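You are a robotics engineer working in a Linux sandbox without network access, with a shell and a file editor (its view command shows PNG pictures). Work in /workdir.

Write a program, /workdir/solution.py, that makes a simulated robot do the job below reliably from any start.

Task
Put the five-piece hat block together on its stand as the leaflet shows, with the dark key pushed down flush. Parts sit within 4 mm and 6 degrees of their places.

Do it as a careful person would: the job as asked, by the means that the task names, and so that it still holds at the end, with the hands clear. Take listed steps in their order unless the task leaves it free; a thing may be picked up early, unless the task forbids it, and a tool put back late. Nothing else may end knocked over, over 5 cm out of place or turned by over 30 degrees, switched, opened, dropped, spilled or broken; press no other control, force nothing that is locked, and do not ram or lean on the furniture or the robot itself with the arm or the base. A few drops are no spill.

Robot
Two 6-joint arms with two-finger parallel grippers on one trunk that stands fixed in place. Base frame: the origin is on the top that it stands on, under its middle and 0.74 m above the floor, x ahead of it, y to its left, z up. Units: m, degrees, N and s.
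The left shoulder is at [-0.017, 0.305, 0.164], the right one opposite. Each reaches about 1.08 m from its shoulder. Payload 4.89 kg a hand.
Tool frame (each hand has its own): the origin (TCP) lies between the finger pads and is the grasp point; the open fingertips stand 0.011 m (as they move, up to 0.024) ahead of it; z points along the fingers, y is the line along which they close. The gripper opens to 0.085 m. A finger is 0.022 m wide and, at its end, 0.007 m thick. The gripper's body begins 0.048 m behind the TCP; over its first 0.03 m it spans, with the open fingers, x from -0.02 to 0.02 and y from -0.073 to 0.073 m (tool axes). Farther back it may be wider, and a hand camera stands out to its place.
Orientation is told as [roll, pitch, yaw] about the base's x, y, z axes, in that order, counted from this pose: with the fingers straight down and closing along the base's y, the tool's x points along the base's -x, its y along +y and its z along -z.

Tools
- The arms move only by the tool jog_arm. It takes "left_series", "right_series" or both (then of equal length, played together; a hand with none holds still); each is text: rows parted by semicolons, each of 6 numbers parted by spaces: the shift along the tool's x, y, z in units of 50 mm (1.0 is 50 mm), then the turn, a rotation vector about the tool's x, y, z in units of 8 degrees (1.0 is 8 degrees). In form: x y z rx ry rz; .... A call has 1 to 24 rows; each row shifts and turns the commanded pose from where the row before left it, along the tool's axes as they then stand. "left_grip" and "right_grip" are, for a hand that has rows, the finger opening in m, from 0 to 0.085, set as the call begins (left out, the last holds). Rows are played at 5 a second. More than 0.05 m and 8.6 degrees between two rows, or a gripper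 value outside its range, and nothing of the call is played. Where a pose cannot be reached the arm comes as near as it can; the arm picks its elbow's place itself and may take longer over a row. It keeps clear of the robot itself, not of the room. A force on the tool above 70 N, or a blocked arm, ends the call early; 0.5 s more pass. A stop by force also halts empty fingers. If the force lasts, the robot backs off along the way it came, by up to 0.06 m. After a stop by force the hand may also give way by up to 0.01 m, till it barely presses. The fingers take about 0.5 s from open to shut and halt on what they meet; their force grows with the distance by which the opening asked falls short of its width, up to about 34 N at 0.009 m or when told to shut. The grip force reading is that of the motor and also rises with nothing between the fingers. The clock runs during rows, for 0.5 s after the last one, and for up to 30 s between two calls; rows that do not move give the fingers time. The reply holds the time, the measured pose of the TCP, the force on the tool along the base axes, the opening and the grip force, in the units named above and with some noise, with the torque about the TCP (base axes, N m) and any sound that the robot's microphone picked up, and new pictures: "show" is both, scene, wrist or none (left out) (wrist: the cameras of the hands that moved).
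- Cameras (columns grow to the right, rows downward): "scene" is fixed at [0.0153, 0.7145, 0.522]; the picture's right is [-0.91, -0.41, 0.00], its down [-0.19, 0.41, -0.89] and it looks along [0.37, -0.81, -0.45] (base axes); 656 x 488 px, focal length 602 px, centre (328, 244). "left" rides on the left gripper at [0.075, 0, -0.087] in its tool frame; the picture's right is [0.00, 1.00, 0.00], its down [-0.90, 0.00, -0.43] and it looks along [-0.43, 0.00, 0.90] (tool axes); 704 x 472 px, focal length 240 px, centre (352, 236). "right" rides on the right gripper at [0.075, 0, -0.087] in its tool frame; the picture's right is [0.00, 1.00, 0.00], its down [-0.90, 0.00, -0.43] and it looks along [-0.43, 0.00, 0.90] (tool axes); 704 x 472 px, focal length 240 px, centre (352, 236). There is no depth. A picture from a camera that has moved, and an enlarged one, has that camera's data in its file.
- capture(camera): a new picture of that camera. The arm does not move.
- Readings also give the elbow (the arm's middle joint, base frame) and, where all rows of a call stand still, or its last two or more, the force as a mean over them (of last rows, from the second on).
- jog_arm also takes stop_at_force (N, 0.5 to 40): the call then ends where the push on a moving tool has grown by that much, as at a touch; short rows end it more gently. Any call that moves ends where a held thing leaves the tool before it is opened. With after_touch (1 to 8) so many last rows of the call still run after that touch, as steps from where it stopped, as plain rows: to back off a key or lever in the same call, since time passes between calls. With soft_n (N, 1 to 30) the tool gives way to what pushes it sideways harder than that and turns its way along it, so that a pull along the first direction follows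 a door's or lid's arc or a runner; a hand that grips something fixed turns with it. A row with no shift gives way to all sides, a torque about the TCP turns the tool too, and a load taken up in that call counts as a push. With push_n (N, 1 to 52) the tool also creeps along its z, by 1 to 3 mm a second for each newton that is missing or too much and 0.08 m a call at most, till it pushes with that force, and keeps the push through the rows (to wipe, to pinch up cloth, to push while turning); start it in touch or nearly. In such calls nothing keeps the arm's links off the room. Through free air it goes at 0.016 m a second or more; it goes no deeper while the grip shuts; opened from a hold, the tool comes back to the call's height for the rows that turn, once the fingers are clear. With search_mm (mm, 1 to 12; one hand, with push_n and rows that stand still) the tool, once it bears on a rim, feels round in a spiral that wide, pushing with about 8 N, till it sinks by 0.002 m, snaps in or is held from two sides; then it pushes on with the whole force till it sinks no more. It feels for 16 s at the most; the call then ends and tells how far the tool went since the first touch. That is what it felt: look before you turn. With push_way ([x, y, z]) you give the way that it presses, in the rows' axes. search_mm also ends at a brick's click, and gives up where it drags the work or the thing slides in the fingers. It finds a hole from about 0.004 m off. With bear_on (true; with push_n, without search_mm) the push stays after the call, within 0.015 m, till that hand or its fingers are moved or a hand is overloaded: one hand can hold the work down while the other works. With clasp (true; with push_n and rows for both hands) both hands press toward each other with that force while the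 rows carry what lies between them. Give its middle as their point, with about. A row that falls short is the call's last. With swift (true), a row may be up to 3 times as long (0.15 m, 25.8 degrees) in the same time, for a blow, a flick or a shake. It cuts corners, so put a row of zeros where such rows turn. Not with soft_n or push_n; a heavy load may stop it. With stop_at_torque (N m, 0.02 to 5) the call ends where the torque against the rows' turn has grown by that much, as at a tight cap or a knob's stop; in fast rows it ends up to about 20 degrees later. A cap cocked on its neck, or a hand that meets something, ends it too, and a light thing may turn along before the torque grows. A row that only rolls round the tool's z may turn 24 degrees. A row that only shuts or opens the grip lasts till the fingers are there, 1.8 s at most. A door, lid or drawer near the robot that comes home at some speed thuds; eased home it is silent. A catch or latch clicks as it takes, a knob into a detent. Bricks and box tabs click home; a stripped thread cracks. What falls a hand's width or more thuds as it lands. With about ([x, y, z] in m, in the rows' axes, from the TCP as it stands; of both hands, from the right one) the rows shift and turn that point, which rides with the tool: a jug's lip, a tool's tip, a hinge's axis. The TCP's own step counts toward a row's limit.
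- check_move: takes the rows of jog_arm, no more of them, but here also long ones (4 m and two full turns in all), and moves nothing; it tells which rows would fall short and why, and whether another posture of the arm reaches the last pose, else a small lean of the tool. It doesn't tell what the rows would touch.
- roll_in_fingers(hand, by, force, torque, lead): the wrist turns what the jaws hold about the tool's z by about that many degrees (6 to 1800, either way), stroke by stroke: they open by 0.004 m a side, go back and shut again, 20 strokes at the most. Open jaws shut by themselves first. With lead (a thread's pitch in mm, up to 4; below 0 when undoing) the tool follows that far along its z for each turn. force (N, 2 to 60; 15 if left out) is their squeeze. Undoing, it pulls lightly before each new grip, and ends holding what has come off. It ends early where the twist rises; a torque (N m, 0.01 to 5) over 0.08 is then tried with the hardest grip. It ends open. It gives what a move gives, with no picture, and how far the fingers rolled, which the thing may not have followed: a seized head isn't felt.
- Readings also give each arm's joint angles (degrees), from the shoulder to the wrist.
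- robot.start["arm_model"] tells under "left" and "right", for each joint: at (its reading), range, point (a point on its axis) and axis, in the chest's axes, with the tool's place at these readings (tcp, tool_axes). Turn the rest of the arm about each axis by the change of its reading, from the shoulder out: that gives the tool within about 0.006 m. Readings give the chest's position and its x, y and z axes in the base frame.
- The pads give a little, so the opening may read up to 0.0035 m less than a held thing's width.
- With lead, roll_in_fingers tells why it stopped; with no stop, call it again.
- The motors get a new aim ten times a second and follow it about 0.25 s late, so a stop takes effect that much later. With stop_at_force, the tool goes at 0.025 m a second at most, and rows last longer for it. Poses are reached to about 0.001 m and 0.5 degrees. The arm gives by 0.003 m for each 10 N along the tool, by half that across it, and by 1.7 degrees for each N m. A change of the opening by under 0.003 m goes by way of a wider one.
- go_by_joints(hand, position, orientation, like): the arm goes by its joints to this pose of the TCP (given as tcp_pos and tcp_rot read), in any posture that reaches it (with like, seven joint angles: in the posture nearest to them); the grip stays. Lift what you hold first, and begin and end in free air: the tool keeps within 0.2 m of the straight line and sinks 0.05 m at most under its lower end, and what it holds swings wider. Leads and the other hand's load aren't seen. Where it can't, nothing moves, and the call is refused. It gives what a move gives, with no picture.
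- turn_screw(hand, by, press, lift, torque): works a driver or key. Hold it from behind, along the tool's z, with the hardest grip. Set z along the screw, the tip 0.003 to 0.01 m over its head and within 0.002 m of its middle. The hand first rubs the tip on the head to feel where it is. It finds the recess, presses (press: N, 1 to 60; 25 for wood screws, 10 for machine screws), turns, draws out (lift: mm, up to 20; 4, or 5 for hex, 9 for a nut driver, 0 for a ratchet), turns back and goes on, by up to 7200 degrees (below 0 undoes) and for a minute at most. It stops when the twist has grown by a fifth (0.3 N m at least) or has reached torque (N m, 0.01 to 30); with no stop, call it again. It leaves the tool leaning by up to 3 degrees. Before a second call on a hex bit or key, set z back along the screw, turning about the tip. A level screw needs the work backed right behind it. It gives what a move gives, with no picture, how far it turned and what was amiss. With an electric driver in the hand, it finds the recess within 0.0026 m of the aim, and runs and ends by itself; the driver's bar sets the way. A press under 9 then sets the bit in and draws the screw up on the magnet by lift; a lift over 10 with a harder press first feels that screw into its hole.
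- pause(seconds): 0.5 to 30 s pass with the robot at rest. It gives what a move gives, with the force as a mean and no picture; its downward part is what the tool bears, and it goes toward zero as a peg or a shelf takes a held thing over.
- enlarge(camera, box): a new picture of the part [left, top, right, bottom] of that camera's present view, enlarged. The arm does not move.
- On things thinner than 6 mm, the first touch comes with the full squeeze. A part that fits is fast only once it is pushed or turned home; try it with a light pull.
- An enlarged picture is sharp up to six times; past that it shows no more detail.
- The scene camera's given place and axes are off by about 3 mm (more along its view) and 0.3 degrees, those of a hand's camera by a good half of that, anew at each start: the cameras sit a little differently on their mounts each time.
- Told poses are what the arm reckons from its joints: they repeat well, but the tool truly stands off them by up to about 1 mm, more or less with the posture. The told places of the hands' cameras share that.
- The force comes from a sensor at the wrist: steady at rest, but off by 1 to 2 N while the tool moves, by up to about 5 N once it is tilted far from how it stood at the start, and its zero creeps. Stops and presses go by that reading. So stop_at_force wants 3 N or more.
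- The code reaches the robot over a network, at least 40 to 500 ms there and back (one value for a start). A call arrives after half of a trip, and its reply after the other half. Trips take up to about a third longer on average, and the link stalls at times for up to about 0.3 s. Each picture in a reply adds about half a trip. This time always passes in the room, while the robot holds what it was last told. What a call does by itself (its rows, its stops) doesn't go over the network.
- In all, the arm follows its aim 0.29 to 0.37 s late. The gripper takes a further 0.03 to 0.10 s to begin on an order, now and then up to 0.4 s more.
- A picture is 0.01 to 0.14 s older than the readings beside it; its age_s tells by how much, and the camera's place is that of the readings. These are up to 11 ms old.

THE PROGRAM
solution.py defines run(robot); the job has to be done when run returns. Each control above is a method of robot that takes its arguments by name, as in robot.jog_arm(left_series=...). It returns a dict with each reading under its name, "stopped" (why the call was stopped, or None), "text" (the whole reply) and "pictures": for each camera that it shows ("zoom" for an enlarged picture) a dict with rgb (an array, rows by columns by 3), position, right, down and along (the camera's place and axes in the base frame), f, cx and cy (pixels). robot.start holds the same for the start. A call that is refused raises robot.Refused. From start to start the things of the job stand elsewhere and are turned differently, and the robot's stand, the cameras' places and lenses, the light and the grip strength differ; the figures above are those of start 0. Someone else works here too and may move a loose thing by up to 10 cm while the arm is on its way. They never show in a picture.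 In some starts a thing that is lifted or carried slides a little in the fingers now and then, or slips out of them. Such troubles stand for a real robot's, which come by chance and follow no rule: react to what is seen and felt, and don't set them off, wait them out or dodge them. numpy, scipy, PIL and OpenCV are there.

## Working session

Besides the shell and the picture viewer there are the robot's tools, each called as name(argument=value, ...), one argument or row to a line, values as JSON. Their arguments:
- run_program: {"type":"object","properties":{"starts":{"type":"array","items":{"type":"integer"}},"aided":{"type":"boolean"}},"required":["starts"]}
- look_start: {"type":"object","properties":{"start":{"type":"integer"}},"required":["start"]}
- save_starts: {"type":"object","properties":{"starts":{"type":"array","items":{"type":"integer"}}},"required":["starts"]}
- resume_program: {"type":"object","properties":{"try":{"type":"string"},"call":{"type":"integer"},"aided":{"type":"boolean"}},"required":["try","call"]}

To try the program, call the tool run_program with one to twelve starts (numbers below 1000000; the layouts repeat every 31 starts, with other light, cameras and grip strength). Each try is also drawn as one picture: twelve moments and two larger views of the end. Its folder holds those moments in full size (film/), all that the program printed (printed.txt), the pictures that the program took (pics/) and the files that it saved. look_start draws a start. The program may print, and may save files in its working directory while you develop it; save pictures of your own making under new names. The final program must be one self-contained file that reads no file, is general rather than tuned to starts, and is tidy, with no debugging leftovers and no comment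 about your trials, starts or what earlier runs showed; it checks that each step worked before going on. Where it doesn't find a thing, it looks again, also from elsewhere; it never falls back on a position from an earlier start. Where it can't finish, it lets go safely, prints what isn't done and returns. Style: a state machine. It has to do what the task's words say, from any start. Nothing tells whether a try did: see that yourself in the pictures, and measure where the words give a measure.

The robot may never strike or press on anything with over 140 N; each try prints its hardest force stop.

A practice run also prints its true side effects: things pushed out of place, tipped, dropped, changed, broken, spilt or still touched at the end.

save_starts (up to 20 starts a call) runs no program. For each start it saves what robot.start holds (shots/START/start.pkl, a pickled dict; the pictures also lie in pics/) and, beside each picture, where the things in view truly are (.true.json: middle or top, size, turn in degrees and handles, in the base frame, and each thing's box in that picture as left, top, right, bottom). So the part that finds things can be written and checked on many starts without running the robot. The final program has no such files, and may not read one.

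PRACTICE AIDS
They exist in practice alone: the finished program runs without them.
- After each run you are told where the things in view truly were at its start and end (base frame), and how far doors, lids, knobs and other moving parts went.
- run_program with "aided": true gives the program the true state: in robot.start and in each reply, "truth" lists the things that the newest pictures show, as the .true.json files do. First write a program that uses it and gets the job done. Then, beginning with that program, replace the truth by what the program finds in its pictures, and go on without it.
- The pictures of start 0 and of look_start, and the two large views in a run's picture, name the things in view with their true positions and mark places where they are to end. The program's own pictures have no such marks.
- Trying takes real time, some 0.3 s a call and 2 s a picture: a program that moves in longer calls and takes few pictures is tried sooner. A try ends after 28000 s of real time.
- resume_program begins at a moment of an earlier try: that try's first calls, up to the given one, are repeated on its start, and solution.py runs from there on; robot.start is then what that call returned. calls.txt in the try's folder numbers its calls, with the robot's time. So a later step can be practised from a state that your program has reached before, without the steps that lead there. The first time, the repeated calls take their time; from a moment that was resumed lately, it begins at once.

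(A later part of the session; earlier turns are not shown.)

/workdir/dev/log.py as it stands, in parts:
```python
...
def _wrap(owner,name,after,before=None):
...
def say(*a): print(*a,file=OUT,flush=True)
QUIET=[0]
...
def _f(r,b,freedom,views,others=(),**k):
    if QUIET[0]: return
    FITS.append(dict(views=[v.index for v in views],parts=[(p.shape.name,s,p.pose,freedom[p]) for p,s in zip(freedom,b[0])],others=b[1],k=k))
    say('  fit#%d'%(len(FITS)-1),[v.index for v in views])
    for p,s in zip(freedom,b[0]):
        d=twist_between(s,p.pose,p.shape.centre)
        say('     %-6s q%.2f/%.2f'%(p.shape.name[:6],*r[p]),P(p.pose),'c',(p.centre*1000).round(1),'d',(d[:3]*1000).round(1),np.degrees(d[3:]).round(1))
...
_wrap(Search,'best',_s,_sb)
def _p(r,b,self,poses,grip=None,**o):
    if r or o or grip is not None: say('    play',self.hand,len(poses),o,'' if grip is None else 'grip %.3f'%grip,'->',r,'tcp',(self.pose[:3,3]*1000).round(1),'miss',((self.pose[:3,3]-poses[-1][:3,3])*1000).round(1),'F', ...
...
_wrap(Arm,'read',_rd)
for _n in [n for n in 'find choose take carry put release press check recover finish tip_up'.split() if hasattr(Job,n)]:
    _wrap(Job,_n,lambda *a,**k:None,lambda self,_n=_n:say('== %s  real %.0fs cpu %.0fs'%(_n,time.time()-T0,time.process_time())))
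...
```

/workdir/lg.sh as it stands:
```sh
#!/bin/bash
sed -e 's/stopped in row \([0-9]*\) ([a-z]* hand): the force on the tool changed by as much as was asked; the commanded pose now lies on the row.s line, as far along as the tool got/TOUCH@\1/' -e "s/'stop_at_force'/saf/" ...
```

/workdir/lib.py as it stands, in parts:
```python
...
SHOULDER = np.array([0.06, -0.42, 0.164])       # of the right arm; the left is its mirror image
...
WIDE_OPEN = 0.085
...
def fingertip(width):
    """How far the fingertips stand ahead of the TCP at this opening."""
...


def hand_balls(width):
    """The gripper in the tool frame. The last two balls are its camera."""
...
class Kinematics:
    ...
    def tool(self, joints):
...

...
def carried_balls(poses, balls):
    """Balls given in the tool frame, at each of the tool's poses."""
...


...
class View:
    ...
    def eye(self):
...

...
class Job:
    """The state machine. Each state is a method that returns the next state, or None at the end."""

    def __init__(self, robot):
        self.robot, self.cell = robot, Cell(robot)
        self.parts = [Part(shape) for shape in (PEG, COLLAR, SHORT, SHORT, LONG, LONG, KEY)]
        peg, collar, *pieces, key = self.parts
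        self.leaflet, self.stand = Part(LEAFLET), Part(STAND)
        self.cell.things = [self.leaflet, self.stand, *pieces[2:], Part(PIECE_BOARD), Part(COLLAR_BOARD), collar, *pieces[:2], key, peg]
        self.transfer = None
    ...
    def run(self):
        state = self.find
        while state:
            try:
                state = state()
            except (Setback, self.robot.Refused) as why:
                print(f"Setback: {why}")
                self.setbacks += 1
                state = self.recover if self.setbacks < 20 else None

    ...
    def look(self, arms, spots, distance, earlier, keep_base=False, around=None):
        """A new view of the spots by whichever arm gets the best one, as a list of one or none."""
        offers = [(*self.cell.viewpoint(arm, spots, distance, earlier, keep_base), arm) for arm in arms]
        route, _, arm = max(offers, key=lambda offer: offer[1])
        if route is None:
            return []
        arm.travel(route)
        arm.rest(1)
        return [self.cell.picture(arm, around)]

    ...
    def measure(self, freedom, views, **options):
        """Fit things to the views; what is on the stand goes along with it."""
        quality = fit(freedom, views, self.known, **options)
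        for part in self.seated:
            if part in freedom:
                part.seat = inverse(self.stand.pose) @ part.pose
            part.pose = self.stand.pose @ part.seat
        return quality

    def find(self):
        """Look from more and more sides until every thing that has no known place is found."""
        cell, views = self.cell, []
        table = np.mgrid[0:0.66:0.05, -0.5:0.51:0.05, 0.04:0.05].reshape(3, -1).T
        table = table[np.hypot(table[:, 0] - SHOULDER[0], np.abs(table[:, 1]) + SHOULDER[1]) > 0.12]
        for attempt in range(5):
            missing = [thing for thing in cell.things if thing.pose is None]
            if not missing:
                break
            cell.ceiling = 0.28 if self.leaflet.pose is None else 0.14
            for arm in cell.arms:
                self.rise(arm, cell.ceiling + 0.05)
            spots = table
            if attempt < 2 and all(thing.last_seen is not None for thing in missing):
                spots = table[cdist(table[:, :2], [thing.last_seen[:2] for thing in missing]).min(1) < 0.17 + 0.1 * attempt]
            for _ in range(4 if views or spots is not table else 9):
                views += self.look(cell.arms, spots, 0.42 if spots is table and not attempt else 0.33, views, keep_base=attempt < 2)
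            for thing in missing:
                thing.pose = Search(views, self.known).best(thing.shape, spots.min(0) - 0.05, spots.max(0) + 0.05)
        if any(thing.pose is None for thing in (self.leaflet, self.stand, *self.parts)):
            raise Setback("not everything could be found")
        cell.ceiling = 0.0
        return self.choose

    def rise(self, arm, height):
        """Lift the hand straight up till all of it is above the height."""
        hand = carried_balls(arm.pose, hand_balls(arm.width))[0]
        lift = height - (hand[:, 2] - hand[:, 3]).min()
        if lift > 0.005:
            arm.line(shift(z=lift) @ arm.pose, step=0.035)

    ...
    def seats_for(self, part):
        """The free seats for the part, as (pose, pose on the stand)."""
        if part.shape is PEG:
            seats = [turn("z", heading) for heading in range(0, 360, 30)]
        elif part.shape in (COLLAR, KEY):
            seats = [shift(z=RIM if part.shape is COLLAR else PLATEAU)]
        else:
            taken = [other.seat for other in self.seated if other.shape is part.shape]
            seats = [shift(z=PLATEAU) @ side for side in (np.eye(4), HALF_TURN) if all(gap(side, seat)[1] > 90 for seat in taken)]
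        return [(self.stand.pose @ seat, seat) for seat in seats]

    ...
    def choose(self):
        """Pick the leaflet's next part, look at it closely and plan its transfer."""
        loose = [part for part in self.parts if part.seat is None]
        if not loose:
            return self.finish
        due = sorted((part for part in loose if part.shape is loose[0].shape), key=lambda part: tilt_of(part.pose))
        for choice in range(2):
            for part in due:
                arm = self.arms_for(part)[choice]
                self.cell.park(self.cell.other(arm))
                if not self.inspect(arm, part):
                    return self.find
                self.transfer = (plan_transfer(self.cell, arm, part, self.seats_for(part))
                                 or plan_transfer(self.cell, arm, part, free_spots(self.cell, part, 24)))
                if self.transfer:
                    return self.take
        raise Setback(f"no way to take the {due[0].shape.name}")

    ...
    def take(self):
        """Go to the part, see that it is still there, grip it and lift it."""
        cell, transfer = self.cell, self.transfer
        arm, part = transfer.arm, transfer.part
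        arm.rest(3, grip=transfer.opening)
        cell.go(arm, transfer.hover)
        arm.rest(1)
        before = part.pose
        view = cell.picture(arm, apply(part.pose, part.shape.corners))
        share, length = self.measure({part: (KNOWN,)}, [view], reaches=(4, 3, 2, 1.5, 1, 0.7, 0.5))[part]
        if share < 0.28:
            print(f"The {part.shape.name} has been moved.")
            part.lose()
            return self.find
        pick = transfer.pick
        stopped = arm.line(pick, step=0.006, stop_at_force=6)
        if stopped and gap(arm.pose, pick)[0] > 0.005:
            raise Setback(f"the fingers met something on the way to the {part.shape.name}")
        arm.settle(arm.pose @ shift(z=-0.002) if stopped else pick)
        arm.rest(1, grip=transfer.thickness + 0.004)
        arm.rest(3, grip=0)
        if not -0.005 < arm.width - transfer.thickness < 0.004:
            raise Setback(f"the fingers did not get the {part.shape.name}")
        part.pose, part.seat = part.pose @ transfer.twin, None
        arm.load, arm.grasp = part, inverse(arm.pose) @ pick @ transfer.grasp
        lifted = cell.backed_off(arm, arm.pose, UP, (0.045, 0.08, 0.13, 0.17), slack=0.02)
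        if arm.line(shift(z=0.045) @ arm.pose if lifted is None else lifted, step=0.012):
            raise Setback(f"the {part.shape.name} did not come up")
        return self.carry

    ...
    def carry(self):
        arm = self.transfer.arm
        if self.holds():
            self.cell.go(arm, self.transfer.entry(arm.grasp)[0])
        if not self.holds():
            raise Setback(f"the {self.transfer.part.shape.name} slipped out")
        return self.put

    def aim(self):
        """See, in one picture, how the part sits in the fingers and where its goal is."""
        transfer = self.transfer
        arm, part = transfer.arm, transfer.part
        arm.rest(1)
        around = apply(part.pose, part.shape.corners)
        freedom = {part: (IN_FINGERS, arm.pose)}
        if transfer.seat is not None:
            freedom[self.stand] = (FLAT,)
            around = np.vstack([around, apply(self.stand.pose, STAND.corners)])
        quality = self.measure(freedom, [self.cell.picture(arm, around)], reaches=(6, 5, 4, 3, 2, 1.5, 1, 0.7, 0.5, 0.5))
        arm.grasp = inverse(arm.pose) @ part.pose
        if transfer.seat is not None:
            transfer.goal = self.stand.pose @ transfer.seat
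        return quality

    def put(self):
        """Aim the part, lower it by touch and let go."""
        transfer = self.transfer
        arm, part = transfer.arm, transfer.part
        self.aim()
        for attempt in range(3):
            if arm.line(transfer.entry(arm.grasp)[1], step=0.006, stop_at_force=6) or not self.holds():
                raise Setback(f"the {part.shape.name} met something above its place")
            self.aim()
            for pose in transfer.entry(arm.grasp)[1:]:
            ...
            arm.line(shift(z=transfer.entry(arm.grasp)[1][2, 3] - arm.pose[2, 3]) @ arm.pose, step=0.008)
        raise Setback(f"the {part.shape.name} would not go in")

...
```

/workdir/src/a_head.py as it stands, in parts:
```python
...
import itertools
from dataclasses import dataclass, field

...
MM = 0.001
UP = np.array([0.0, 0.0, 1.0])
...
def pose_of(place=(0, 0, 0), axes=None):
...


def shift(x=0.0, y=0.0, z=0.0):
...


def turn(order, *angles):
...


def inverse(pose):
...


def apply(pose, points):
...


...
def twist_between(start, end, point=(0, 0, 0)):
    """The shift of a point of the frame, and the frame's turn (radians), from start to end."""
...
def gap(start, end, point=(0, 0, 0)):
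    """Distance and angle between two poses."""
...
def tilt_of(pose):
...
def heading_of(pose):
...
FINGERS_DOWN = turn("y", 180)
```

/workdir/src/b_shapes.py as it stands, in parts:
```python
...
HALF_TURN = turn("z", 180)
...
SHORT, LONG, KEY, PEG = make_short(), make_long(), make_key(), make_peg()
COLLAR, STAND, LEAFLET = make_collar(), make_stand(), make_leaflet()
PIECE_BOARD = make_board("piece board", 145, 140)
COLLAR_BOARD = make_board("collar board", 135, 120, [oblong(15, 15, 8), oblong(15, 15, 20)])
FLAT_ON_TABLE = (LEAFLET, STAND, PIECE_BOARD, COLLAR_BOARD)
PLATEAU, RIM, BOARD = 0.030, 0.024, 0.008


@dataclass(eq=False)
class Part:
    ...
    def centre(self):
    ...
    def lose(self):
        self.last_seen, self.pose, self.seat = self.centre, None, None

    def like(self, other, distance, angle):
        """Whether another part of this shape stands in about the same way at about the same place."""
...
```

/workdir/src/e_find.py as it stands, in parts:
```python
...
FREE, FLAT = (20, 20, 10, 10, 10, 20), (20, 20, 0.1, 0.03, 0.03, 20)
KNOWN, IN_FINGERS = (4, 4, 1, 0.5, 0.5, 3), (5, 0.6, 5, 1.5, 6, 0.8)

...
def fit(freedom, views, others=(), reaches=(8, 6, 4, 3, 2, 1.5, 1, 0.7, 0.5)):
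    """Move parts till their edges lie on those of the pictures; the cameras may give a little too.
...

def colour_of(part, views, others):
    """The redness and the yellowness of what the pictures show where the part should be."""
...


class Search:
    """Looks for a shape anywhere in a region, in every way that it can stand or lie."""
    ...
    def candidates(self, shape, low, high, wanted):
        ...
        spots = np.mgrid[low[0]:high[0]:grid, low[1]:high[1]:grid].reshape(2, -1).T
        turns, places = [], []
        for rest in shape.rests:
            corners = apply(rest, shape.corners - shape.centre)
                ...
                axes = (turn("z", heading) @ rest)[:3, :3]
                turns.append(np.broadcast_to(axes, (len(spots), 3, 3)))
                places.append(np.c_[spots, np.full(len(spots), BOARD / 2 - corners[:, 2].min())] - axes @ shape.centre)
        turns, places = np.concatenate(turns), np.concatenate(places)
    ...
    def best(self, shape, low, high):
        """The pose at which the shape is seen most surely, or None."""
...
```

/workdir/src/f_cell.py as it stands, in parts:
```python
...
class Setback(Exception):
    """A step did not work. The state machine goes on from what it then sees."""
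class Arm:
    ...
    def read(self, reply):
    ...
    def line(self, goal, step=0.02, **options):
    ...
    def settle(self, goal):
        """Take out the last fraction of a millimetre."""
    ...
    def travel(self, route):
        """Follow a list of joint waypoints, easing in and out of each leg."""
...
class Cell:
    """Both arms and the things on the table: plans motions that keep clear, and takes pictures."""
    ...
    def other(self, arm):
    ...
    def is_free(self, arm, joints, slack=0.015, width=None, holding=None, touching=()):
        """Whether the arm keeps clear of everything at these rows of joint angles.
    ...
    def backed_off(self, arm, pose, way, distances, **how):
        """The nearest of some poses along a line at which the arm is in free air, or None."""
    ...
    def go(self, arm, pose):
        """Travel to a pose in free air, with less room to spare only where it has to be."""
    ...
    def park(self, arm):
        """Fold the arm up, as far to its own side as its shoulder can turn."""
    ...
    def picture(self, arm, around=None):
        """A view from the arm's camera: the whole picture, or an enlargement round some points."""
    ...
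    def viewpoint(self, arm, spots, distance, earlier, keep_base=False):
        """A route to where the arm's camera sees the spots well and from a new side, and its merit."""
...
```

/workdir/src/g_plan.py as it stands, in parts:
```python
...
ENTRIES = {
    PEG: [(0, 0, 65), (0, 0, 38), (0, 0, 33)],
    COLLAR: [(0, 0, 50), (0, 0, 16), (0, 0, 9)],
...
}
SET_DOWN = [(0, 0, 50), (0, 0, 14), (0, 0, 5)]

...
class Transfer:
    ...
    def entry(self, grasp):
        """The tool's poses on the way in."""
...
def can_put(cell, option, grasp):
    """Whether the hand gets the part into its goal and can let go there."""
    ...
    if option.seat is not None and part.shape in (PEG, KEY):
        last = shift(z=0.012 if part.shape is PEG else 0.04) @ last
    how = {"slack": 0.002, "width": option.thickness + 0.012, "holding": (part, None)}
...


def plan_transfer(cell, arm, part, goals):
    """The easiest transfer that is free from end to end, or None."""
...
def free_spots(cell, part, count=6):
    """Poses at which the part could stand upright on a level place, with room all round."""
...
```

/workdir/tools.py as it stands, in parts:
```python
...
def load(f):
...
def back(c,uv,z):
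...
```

View /workdir/start0/pics/000_scene.png

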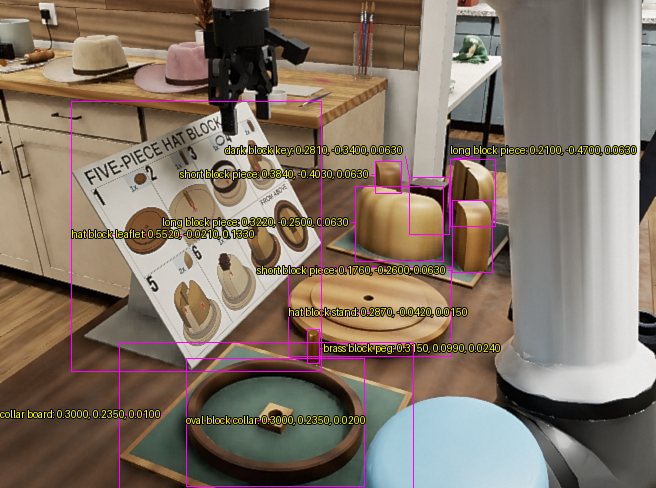

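```bash
cd /workdir && ./lg.sh 009_start19 | tail -42; tail -20 runs/009_start19/calls.txt | cut -c1-200; cat runs/009_start19/printed.txt
```

```text
 fit#30 [55, 56]
 key q0.82/0.92 (220.9 -151.6 5.7|-0.2 0.1 171.9) d [1.8 1.8 0.8] [ 0.2 -0.4 0.2]
 plan right key 1 ('seat', '(220.7 -151.8 100.1|-179.9 0.2 -98.1)', '(313.7 61.7 29.8|0.0 0.0 -4.1)', 'cost 0.5', 0.085) 0.2s
== take real 716s cpu 44s
 play right 3 {} grip 0.085 -> None tcp [ 191.2 -116.6 159.5] miss [0. 0. 0.] F [-1.9 -1.4 3. ] w 0.085
 fit#31 [57]
 key q0.72/0.47 (219.3 -152.1 5.9|-0.3 -0.1 171.9) d [-1.4 -0.6 0.2] [ 0.1 0.2 -0. ]
 play right 12 {saf: 6} -> None tcp [ 219.5 -152.8 100.9] miss [ 0.1 -0.3 0.6] F [-0.7 0.3 0.4] w 0.085
 play right 1 {} grip 0.067 -> None tcp [ 219.2 -151.8 100.7] miss [ 0.1 -0.1 -0.1] F [-0.4 0.4 -0.2] w 0.0671
 play right 3 {} grip 0.000 -> None tcp [ 219.4 -151.8 100.9] miss [0.2 0. 0.2] F [-0.4 -0.1 -0.1] w 0.0629
== carry real 739s cpu 44s
== put real 750s cpu 44s
 fit#32 [58]
 key q0.66/0.42 (314.9 61.5 167.7|0.3 -0.2 -4.1) d [-0.2 -0.4 -2.1] [ 0.3 -0.2 -0. ]
 stand q0.76/0.64 (314.5 62.6 -0.2|0.0 0.0 -3.8) d [ 0.8 0.9 -0. ] [ 0. -0. 0.3]
 play right 4 {saf: 6} -> None tcp [315. 63.8 244.8] miss [ 0.1 -0.2 -0.1] F [-0.9 -0.1 -1.5] w 0.0629
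 fit#33 [59]
 key q0.66/0.42 (314.2 62.6 147.9|-0.0 0.1 -4.1) d [-0.2 0.2 0.1] [ 0. 0. -0.]
 stand q0.76/0.60 (314.3 63.0 -0.2|0.0 0.0 -3.8) d [-0.2 0.3 -0. ] [ 0. -0. 0.]
 play right 1 {saf: 8} -> None tcp [314.8 63.6 245.3] miss [-0.2 -0.5 0.5] F [-0.7 -0.2 -1.4] w 0.0629
 play right 2 {saf: 8} -> None tcp [315.4 64. 239.1] miss [ 0.5 -0.1 -0.7] F [-0.6 -0.2 -1.6] w 0.0629
 play right 37 {saf: 6, 'soft_n': 4} -> None tcp [314.4 63.2 166.5] miss [ 0.1 -0.5 -0.3] F [-0.4 0.3 -1.7] w 0.0629
== release real 786s cpu 44s
 play right 3 {} grip 0.075 -> None tcp [314.4 63.2 166.4] miss [ 0. 0. -0.1] F [-0.7 0.4 0.2] w 0.0751
== press real 790s cpu 44s
 play right 3 {} grip 0.000 -> None tcp [314. 63.9 236.7] miss [0.1 0.2 1.1] F [-0.2 0.1 -0.8] w 0.0
 play right 14 {saf: 8} -> TOUCH@14 tcp [314.9 63.1 163.8] miss [0.6 0.1 3.9] F [-0.3 0. 1.1] w 0.0
 play right 10 {'push_n': 30} -> None tcp [314.9 63.3 163.7] miss [ 0. 0.2 -0.1] F [-5.1 -5.3 29.3] w 0.0
 play right 3 {} -> the arm fell short tcp [314.1 62.7 201.3] miss [ -0.2 -0.3 -12.6] F [-0.2 0.3 0. ] w 0.0
== check real 809s cpu 44s
 play right 3 {} grip 0.085 -> None tcp [314.1 62.7 201.1] miss [ 0. 0. -0.2] F [ 0.4 0.5 -0.2] w 0.085
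 fit#34 [60, 61]
 stand q0.74/1.45 (314.1 62.9 -0.2|0.0 0.0 -3.2) d [-0.2 -0.1 -0. ] [0. 0. 0.6]
 peg q0.00/0.00 (314.4 62.6 5.8|0.3 0.1 54.4) d [0. 0. 0.] [0. 0. 0.]
 collar q0.68/1.27 (313.9 63.2 24.2|0.0 0.2 -2.1) d [-0.6 -0.2 0.5] [-0.2 -0.3 -1.2]
 short q0.76/0.12 (311.9 62.9 28.8|0.6 -0.8 176.9) d [-0.9 0.8 0.3] [-0.1 0.1 0.4]
 short q0.75/0.35 (313.6 62.7 31.0|-0.0 0.1 -3.5) d [-0.7 -0.7 -0.2] [-0.3 -0.3 -0.1]
 long p q0.70/0.23 (314.0 64.2 30.0|0.7 0.4 -4.1) d [ 0.3 -0.4 0.4] [ 0.6 0.3 -0.5]
 long p q0.73/0.50 (313.2 62.4 30.0|0.2 0.0 176.4) d [-0.8 -0.4 0.2] [-0.1 0. -0.2]
 key q0.63/0.20 (314.1 62.4 30.4|0.0 0.1 -3.0) d [0.4 0.4 0.6] [ 0. -0. 0.6]
== choose real 824s cpu 45s
== finish real 824s cpu 45s
400 639.5 s jog_arm
401 645.0 s jog_arm
402 648.4 s jog_arm
403 649.9 s jog_arm
404 651.6 s jog_arm
405 653.5 s jog_arm
406 654.7 s jog_arm
407 658.3 s jog_arm
408 661.0 s jog_arm
409 662.4 s jog_arm
410 664.1 s jog_arm
411 666.2 s jog_arm
412 667.2 s jog_arm
413 667.3 s enlarge
414 671.1 s jog_arm
415 672.7 s jog_arm
416 673.6 s jog_arm
417 673.7 s enlarge
418 679.0 s jog_arm
419 681.8 s jog_arm
```

```bash
cd /workdir && cp -r src src_v1 && python3 - <<'E'
import re
def sub(f,a,b,n=1):
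    s=open(f).read(); assert a in s,(f,a); open(f,'w').write(s.replace(a,b) if n==0 else s.replace(a,b,n))
sub('src/a_head.py','dataclass, field','dataclass')
sub('src/b_shapes.py','PLATEAU, RIM, BOARD = 0.030, 0.024, 0.008','PLATEAU, RIM, HOLE_FLOOR, BOARD = 0.030, 0.024, 0.006, 0.008')
sub('src/g_plan.py','PEG: [(0, 0, 65), (0, 0, 38), (0, 0, 33)]','PEG: [(0, 0, 59), (0, 0, 32), (0, 0, 27)]')
sub('src/g_plan.py','0.012 if part.shape is PEG else 0.04','0.006 if part.shape is PEG else 0.04')
sub('src/e_find.py','''                turns.append(np.broadcast_to(axes, (len(spots), 3, 3)))
                places.append(np.c_[spots, np.full(len(spots), BOARD / 2 - corners[:, 2].min())] - axes @ shape.centre)''','''                turns.append(np.broadcast_to(axes, (len(spots), 3, 3)))
                places.append(np.c_[spots, ground - corners[:, 2].min()] - axes @ shape.centre)''')
sub('src/e_find.py','''        turns, places = [], []
        for rest in shape.rests:''','''        ground = np.full(len(spots), BOARD / 2)
        for stand in (thing for thing in self.known if thing.shape is STAND and shape not in FLAT_ON_TABLE):
            ground[STAND.solids[0].distance(apply(inverse(stand.pose), np.c_[spots, ground])) < 0] = PLATEAU
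        turns, places = [], []
        for rest in shape.rests:''')
E
cat > src/h_job.py <<'E'


# ---------------------------------------------------------------------------------------------
# The job
# ---------------------------------------------------------------------------------------------

CLOSE_REACHES = (4, 3, 2, 1.5, 1, 0.7, 0.5)
CONFIRMED = 0.3         # the share of a thing's edges that a picture must show where they should be
MOST_SETBACKS, MOST_TRANSFERS = 20, 40


class Job:
    """The state machine. Each state is a method that returns the next state, or None at the end."""

    def __init__(self, robot):
        self.robot, self.cell = robot, Cell(robot)
        self.parts = [Part(shape) for shape in (PEG, COLLAR, SHORT, SHORT, LONG, LONG, KEY)]
        peg, collar, *pieces, key = self.parts
        self.leaflet, self.stand = Part(LEAFLET), Part(STAND)
        self.cell.things = [self.leaflet, self.stand, *pieces[2:], Part(PIECE_BOARD), Part(COLLAR_BOARD), collar, *pieces[:2], key, peg]
        self.transfer = None
        self.setbacks = self.transfers = 0

    def run(self):
        state = self.find
        while state:
            try:
                state = state()
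            except (Setback, self.robot.Refused) as why:
                print(f"Setback: {why}")
                self.setbacks += 1
                state = None if state == self.finish else self.recover if self.setbacks < MOST_SETBACKS else self.finish
        left = [part.shape.name for part in self.parts if part.seat is None]
        print(f"Not done, still to be put in place: {', '.join(left)}." if left else "The hat block is together.")

    # -- Looking ------------------------------------------------------------------------------

    @property
    def known(self):
        return [thing for thing in self.cell.things if thing.pose is not None]

    @property
    def seated(self):
        return [part for part in self.parts if part.seat is not None]

    def look(self, arms, spots, distance, earlier, keep_base=False, around=None):
        """A new view of the spots by whichever arm gets the best one, as a list of one or none."""
        offers = [(*self.cell.viewpoint(arm, spots, distance, earlier, keep_base), arm) for arm in arms]
        route, _, arm = max(offers, key=lambda offer: offer[1])
        if route is None:
            return []
        arm.travel(route)
        arm.rest(1)
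        return [self.cell.picture(arm, around)]

    def look_closely(self, arm, part, count):
        views, corners = [], apply(part.pose, part.shape.skin)
        around = np.vstack([corners + 0.012 * way for way in (*np.eye(3), *-np.eye(3))])
        for _ in range(count):
            views += self.look([arm], corners[::len(corners) // 12 + 1], 0.14 + 1.2 * part.shape.radius, views, around=around)
        return views

    def measure(self, freedom, views, **options):
        """Fit things to the views; what is on the stand goes along with it."""
        quality = fit(freedom, views, self.known, **options)
        for part in self.seated:
            if part in freedom:
                part.seat = inverse(self.stand.pose) @ part.pose
            part.pose = self.stand.pose @ part.seat
        return quality

    def lose(self, thing):
        print(f"The {thing.shape.name} is not where it was.")
        thing.lose()
        for part in self.seated if thing is self.stand else ():
            part.pose = None

    def confirm(self, views):
        """Give up the places of the things that should show in the views and do not. True if all do."""
        gone = []
        for thing in self.known:
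            trial = Part(thing.shape, thing.pose)
            share, length = fit({trial: (KNOWN,)}, views, [other for other in self.known if other is not thing], CLOSE_REACHES)[trial]
            if length > 4 * thing.shape.radius and share < CONFIRMED and not (thing.shape is PEG and thing.seat is not None):
                gone.append(thing)
        for thing in gone:
            if thing.pose is not None:
                self.lose(thing)
        return not gone

    def rise(self, arm, height):
        """Lift the hand straight up till all of it is above the height."""
        hand = carried_balls(arm.pose, hand_balls(arm.width))[0]
        lift = height - (hand[:, 2] - hand[:, 3]).min()
        if lift > 0.005:
            arm.line(shift(z=lift) @ arm.pose, step=0.035)

    def review(self):
        """Look over the things again from above."""
        views, spots = [], np.array([thing.centre for thing in self.known if thing in (self.stand, *self.parts)])
        self.cell.ceiling = 0.14
        for arm in self.cell.arms:
            self.rise(arm, self.cell.ceiling + 0.05)
        for _ in range(4 if len(spots) else 0):
            views += self.look(self.cell.arms, spots, 0.3, views, keep_base=True)
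        self.confirm(views)
        return self.find

    def find(self):
        """Look from more and more sides until every thing that has no known place is found."""
        cell, views = self.cell, []
        table = np.mgrid[0:0.66:0.05, -0.5:0.51:0.05, 0.04:0.05].reshape(3, -1).T
        table = table[np.hypot(table[:, 0] - SHOULDER[0], np.abs(table[:, 1]) + SHOULDER[1]) > 0.12]
        for attempt in range(5):
            missing = [thing for thing in cell.things if thing.pose is None and thing.seat is None]
            if not missing or (attempt > 1 and all(thing.shape in (PIECE_BOARD, COLLAR_BOARD) for thing in missing)):
                break
            cell.ceiling = 0.28 if self.leaflet.pose is None else 0.14
            for arm in cell.arms:
                self.rise(arm, cell.ceiling + 0.05)
            spots = table
            if attempt < 2 and all(thing.last_seen is not None for thing in missing):
                spots = table[cdist(table[:, :2], [thing.last_seen[:2, 3] for thing in missing]).min(1) < 0.2 + 0.1 * attempt]
            for _ in range(4 if views or spots is not table else 9):
                views += self.look(cell.arms, spots, 0.42 if spots is table and not attempt else 0.33, views, keep_base=attempt < 2)
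            for thing in missing:
                thing.pose = Search(views, self.known).best(thing.shape, spots.min(0) - 0.05, spots.max(0) + 0.05)
                if thing is self.stand and thing.pose is not None and self.seated:
                    thing.pose = min((thing.pose @ twin for twin in STAND.twins), key=lambda pose: gap(pose, thing.last_seen)[1])
                    self.measure({thing: (FLAT,)}, views)
        missing = [thing.shape.name for thing in (self.leaflet, self.stand, *self.parts) if thing.pose is None]
        if missing:
            raise Setback(f"not found: {', '.join(missing)}")
        cell.ceiling = 0.0
        return self.choose

    # -- One part after the other -------------------------------------------------------------

    def seats_for(self, part):
        """The free seats for the part, as (pose, pose on the stand)."""
        if part.shape is PEG:
            seats = [shift(z=HOLE_FLOOR) @ turn("z", heading) for heading in range(0, 360, 30)]
        elif part.shape in (COLLAR, KEY):
            seats = [shift(z=RIM if part.shape is COLLAR else PLATEAU)]
        else:
            taken = [other.seat for other in self.seated if other.shape is part.shape and other is not part]
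            seats = [shift(z=PLATEAU) @ side for side in (np.eye(4), HALF_TURN) if all(gap(side, seat)[1] > 90 for seat in taken)]
        return [(self.stand.pose @ seat, seat) for seat in seats]

    def misfit(self, part):
        """How far the part is from the nearest of its seats, in mm and degrees."""
        poses = [part.pose @ twin for twin in part.shape.twins]
        distance, angle = min((gap(pose, goal, part.shape.centre) for pose in poses for goal, _ in self.seats_for(part)),
                              key=lambda both: both[0] + both[1] * MM)
        return distance / MM, min(map(tilt_of, poses)) if part.shape is PEG else angle

    def in_place(self, part):
        distance, angle = self.misfit(part)
        return distance < 3 and angle < 4.5

    def arms_for(self, part):
        return self.cell.arms if part.centre[1] > 0.03 else self.cell.arms[::-1]

    def choose(self):
        """Pick the leaflet's next part, look at it closely and plan its transfer."""
        cell, loose = self.cell, [part for part in self.parts if part.seat is None]
        if not loose or self.transfers >= MOST_TRANSFERS:
            return self.finish
        due = sorted((part for part in loose if part.shape is loose[0].shape), key=lambda part: tilt_of(part.pose))
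        for choice, part in itertools.product(range(2), due):
            arm = self.arms_for(part)[choice]
            cell.park(cell.other(arm))
            if not self.inspect(arm, part):
                return self.find
            if self.in_place(part):
                part.seat = inverse(self.stand.pose) @ part.pose
                return self.choose
            self.transfer = (plan_transfer(cell, arm, part, self.seats_for(part))
                             or plan_transfer(cell, arm, part, free_spots(cell, part, 24)))
            if self.transfer:
                return self.take
        print(f"There is no way to take the {due[0].shape.name}.")
        return self.finish

    def inspect(self, arm, part):
        """Measure a loose part from close by. False if it or another thing is no longer in its place."""
        views = self.look_closely(arm, part, 2 if tilt_of(part.pose) < 20 else 3)
        if not views:
            return True
        share, _ = self.measure({part: (FREE,)}, views)[part]
        if share < CONFIRMED + 0.03:
            self.lose(part)
            return False
        if part.shape is PEG:
            part.pose = part.pose @ turn("z", np.degrees(np.arctan2(part.pose[2, 1], part.pose[2, 0])))
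        return self.confirm([self.cell.picture(arm)])

    def take(self):
        """Go to the part, see that it is still there, grip it and lift it."""
        cell, transfer = self.cell, self.transfer
        arm, part = transfer.arm, transfer.part
        self.transfers += 1
        arm.rest(3, grip=transfer.opening)
        cell.go(arm, transfer.hover)
        arm.rest(1)
        before = Part(part.shape, part.pose)
        view = cell.picture(arm, apply(part.pose, part.shape.corners))
        share, _ = self.measure({part: (KNOWN,)}, [view], reaches=CLOSE_REACHES)[part]
        if share < CONFIRMED or not part.like(before, 0.006, 8):
            self.lose(part)
            return self.find
        pick = transfer.pick
        stopped = arm.line(pick, step=0.006, stop_at_force=6)
        if stopped and gap(arm.pose, pick)[0] > 0.005:
            raise Setback(f"the fingers met something on the way to the {part.shape.name}")
        arm.settle(arm.pose @ shift(z=-0.002) if stopped else pick)
        arm.rest(1, grip=transfer.thickness + 0.004)
        arm.rest(3, grip=0)
        if not -0.005 < arm.width - transfer.thickness < 0.004:
            raise Setback(f"the fingers did not get the {part.shape.name}")
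        part.pose, part.seat = part.pose @ transfer.twin, None
        arm.load, arm.grasp = part, inverse(arm.pose) @ pick @ transfer.grasp
        lifted = cell.backed_off(arm, arm.pose, UP, (0.045, 0.08, 0.13, 0.17), slack=0.02)
        if arm.line(shift(z=0.045) @ arm.pose if lifted is None else lifted, step=0.012):
            raise Setback(f"the {part.shape.name} did not come up")
        return self.carry

    def holds(self):
        return self.transfer.arm.width > self.transfer.thickness - 0.007

    def must_hold(self):
        if not self.holds():
            raise Setback(f"the {self.transfer.part.shape.name} slipped out")

    def carry(self):
        """Bring the part above its goal, or above another one if it now sits wrongly for that."""
        cell, transfer = self.cell, self.transfer
        arm, part = transfer.arm, transfer.part
        self.must_hold()
        goals = [(transfer.goal, transfer.seat), *(self.seats_for(part) if transfer.seat is not None else ())]
        for transfer.goal, transfer.seat in itertools.chain(goals, *(free_spots(cell, part, 40) for _ in range(1))):
            if can_put(cell, transfer, arm.grasp):
                cell.go(arm, transfer.entry(arm.grasp)[0])
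                return self.put
        raise Setback(f"there is no place for the {part.shape.name}")

    def aim(self):
        """See, in one picture, how the part sits in the fingers and where its goal is."""
        transfer = self.transfer
        arm, part = transfer.arm, transfer.part
        arm.rest(1)
        self.must_hold()
        around = apply(part.pose, part.shape.corners)
        if transfer.seat is not None:
            around = np.vstack([around, apply(self.stand.pose, STAND.corners)])
        view = self.cell.picture(arm, around)
        part.pose = slid_pose(part, arm.pose, view, self.known)
        freedom = {part: (IN_FINGERS, arm.pose)} | ({} if transfer.seat is None else {self.stand: (FLAT,)})
        quality = self.measure(freedom, [view], reaches=(6, 5, *CLOSE_REACHES, 0.5))
        arm.grasp = inverse(arm.pose) @ part.pose
        for thing, (share, length) in quality.items():
            if share < CONFIRMED and length > thing.shape.radius:
                raise Setback(f"the {thing.shape.name} is not seen where it should be")
        if transfer.seat is not None:
            transfer.goal = self.stand.pose @ transfer.seat

    def put(self):
        """Aim the part and lower it by touch, till it is seen to rest in its place."""
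        transfer = self.transfer
        arm, part = transfer.arm, transfer.part
        self.aim()
        for _ in range(4):
            if not can_put(self.cell, transfer, arm.grasp):
                return self.carry
            if arm.line(transfer.entry(arm.grasp)[1], step=0.006, stop_at_force=6):
                raise Setback(f"the {part.shape.name} met something above its place")
            self.aim()
            for pose in transfer.entry(arm.grasp)[1:]:
                if arm.line(pose, step=0.004, stop_at_force=8):
                    break
                arm.settle(pose)
            else:
                left = LET_GO_ABOVE.get(part.shape, 0) if transfer.seat is not None else 0
                touched = arm.line(shift(z=transfer.goal[2, 3] + (left or -0.008) - part.pose[2, 3]) @ arm.pose,
                                   step=0.002, stop_at_force=6, soft_n=4)
                if part.shape is not KEY or transfer.seat is None:
                    self.aim()
                twist = twist_between(transfer.goal, part.pose, part.shape.centre)
                if transfer.seat is None and (touched or twist[2] < 0):
                    return self.release
                if twist[2] < left + 0.003 and np.linalg.norm(twist[:2]) < 0.0025 and np.degrees(np.linalg.norm(twist[3:5])) < 4:
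                    return self.release
            self.must_hold()
            arm.line(shift(z=transfer.entry(arm.grasp)[1][2, 3] - arm.pose[2, 3]) @ arm.pose, step=0.008)
            self.aim()
        raise Setback(f"the {part.shape.name} would not go in")

    def let_go(self, arm):
        """Open the fingers a little and draw the hand back."""
        arm.rest(3, grip=arm.width + 0.012)
        arm.load = arm.grasp = None
        away = self.cell.backed_off(arm, arm.pose, -arm.pose[:3, 2], (0.07, 0.1, 0.14))
        arm.line(arm.pose @ shift(z=-0.07) if away is None else away, step=0.015)

    def release(self):
        transfer = self.transfer
        arm, part = transfer.arm, transfer.part
        self.let_go(arm)
        part.pose = shift(z=transfer.goal[2, 3] - part.pose[2, 3]) @ part.pose
        if transfer.seat is None:
            return self.choose
        part.seat = inverse(self.stand.pose) @ part.pose
        return self.press if part.shape is KEY else self.check

    def press(self):
        """Push the key down with the shut fingers, and feel whether it is flush."""
        arm, key = self.transfer.arm, self.transfer.part
        arm.rest(3, grip=0)
        flush = self.transfer.goal[2, 3] + KEY.height + fingertip(0)
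        above = pose_of((*self.transfer.goal[:2, 3], flush + 0.05)) @ turn("z", heading_of(arm.pose) + 180) @ FINGERS_DOWN
        arm.line(above)
        arm.line(shift(z=-0.054) @ above, step=0.004, stop_at_force=8)
        for force in (25, 45):
            arm.rest(10, push_n=force)
            proud = arm.pose[2, 3] - flush
            if proud < 0.0015:
                break
        arm.line(shift(z=0.015) @ above)
        key.seat = shift(z=max(proud, 0)) @ key.seat
        key.pose = self.stand.pose @ key.seat
        return self.check

    def check(self):
        """Measure what is on the stand. A part that is out of place counts as loose again."""
        arm = self.transfer.arm
        arm.rest(3, grip=WIDE_OPEN)
        views = self.look_closely(arm, self.stand, 2)
        freedom = {self.stand: (FLAT,)} | {part: (SEATED,) for part in self.seated}
        quality = self.measure(freedom, views, reaches=(*CLOSE_REACHES, 0.5))
        for thing, (share, length) in quality.items():
            if share < CONFIRMED and length > 3 * thing.shape.radius:
                self.lose(thing)
                return self.review
        for part in self.seated:
            if not self.in_place(part):
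                print(f"The {part.shape.name} is not quite in its place.")
                part.seat = None
        return self.choose if self.confirm([self.cell.picture(arm)]) else self.find

    def recover(self):
        """Back off. A part that is still held goes to a free spot; then the table is looked over."""
        transfer = self.transfer
        if transfer is None:
            return self.review
        arm, part = transfer.arm, transfer.part
        arm.rest(2)
        if arm.load and self.holds():
            lifted = self.cell.backed_off(arm, arm.pose, UP, (0.02, 0.045, 0.08, 0.13), slack=0.02)
            arm.line(shift(z=0.1) @ arm.pose if lifted is None else lifted, step=0.012)
            transfer.goal, transfer.seat = free_spots(self.cell, part, 1)[0]
            return self.carry
        if arm.load:
            self.lose(part)
        if not self.cell.is_free(arm, arm.joints) or arm.load:
            self.let_go(arm)
        arm.rest(3, grip=WIDE_OPEN)
        return self.review

    def finish(self):
        """Put down what is still held and take the hands away."""
        for arm in self.cell.arms:
            if arm.load:
                arm.line(shift(z=-arm.load.lowest - 0.005) @ arm.pose, step=0.004, stop_at_force=6)
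                self.let_go(arm)
            self.cell.park(arm)
        return None


def run(robot):
    Job(robot).run()
E
python3 - <<'E'
def sub(f,a,b,n=1):
    s=open(f).read(); assert a in s,(f,a); open(f,'w').write(s.replace(a,b) if n==0 else s.replace(a,b,n))
sub('/workdir/src/b_shapes.py','self.last_seen, self.pose, self.seat = self.centre, None, None','self.last_seen, self.pose, self.seat = self.pose @ pose_of(self.shape.centre), None, None')
sub('/workdir/src/g_plan.py','SET_DOWN = [(0, 0, 50), (0, 0, 14), (0, 0, 5)]','SET_DOWN = [(0, 0, 50), (0, 0, 16), (0, 0, 10)]\nLET_GO_ABOVE = {KEY: 0.04}')
sub('/workdir/src/e_find.py','KNOWN, IN_FINGERS = (4, 4, 1, 0.5, 0.5, 3), (5, 0.6, 5, 1.5, 6, 0.8)','KNOWN, SEATED, IN_FINGERS = (4, 4, 1, 0.5, 0.5, 3), (2, 2, 0.5, 0.3, 0.3, 2), (5, 0.6, 5, 1.5, 6, 0.8)')
sub('/workdir/src/e_find.py','def colour_of(','''def slid_pose(part, tool, view, others):
    """The pose of a held part that suits the view best, of those to which it may have slid."""
    others, ranked = [other for other in others if other is not part], []
    for x, z, angle in itertools.product((0, -12, 12), (0, 12, 24), (0, -14, 14)):
        trial = Part(part.shape, tool @ shift(x * MM, 0, z * MM) @ turn("y", angle) @ inverse(tool) @ part.pose)
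        share, _ = fit({trial: (IN_FINGERS, tool)}, [view], others, (6, 5, 4, 3, 2, 1.5, 1, 0.7))[trial]
        distance, angle = gap(part.pose, trial.pose, apply(inverse(part.pose), tool[:3, 3]))
        ranked.append((share - 2 * distance - 0.002 * angle, trial.pose))
    return max(ranked, key=lambda entry: entry[0])[1]


def colour_of(''')
sub('/workdir/dev/log.py',"def _p(r,b,self,poses","""def _sl(r,b,part,tool,view,others):
    QUIET[0]=0; d=twist_between(inverse(tool)@part.pose,inverse(tool)@r,apply(inverse(part.pose),tool[:3,3]))
    if np.abs(d[:3]).max()>0.002 or np.abs(d[3:]).max()>0.03: say('  SLID',(d[:3]*1000).round(1),np.degrees(d[3:]).round(1),'%.1fs'%(time.process_time()-b))
_wrap(globals(),'slid_pose',_sl,_sb)
_fit=fit
def _cb(self,views): QUIET[0]=2; CONF.clear(); FITS.append(dict(views=[v.index for v in views],parts=[],others=[(o.shape.name,o.pose) for o in self.known],k={}))
def _c(r,b,*a): QUIET[0]=0; say('  confirm#%d'%(len(FITS)-1),r,' '.join(CONF))
CONF=[]
_wrap(Job,'confirm',_c,_cb)
_print=print
def print(*a,**k):
    _print(*a,**k)
    if not k: say('!!',*a)
def _p(r,b,self,poses""")
sub('/workdir/dev/log.py',"    if QUIET[0]: return\n","    if QUIET[0]==2: CONF.extend('%s%.2f/%.1f'%(p.shape.name[:3],r[p][0],r[p][1]/p.shape.radius) for p in r if r[p][1]>2*p.shape.radius)\n    if QUIET[0]: return\n")
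sub('/workdir/dev/log.py',"'find choose","'review find choose")
E
python3 build.py dev/log.py && python3 -c "import solution" && rm -f log.txt && python3 t2.py 19
```

```text
19 peg:l1 col:l1 sho:r1 sho:r1 lon:r1 lon:r2 key:r1 2s
```

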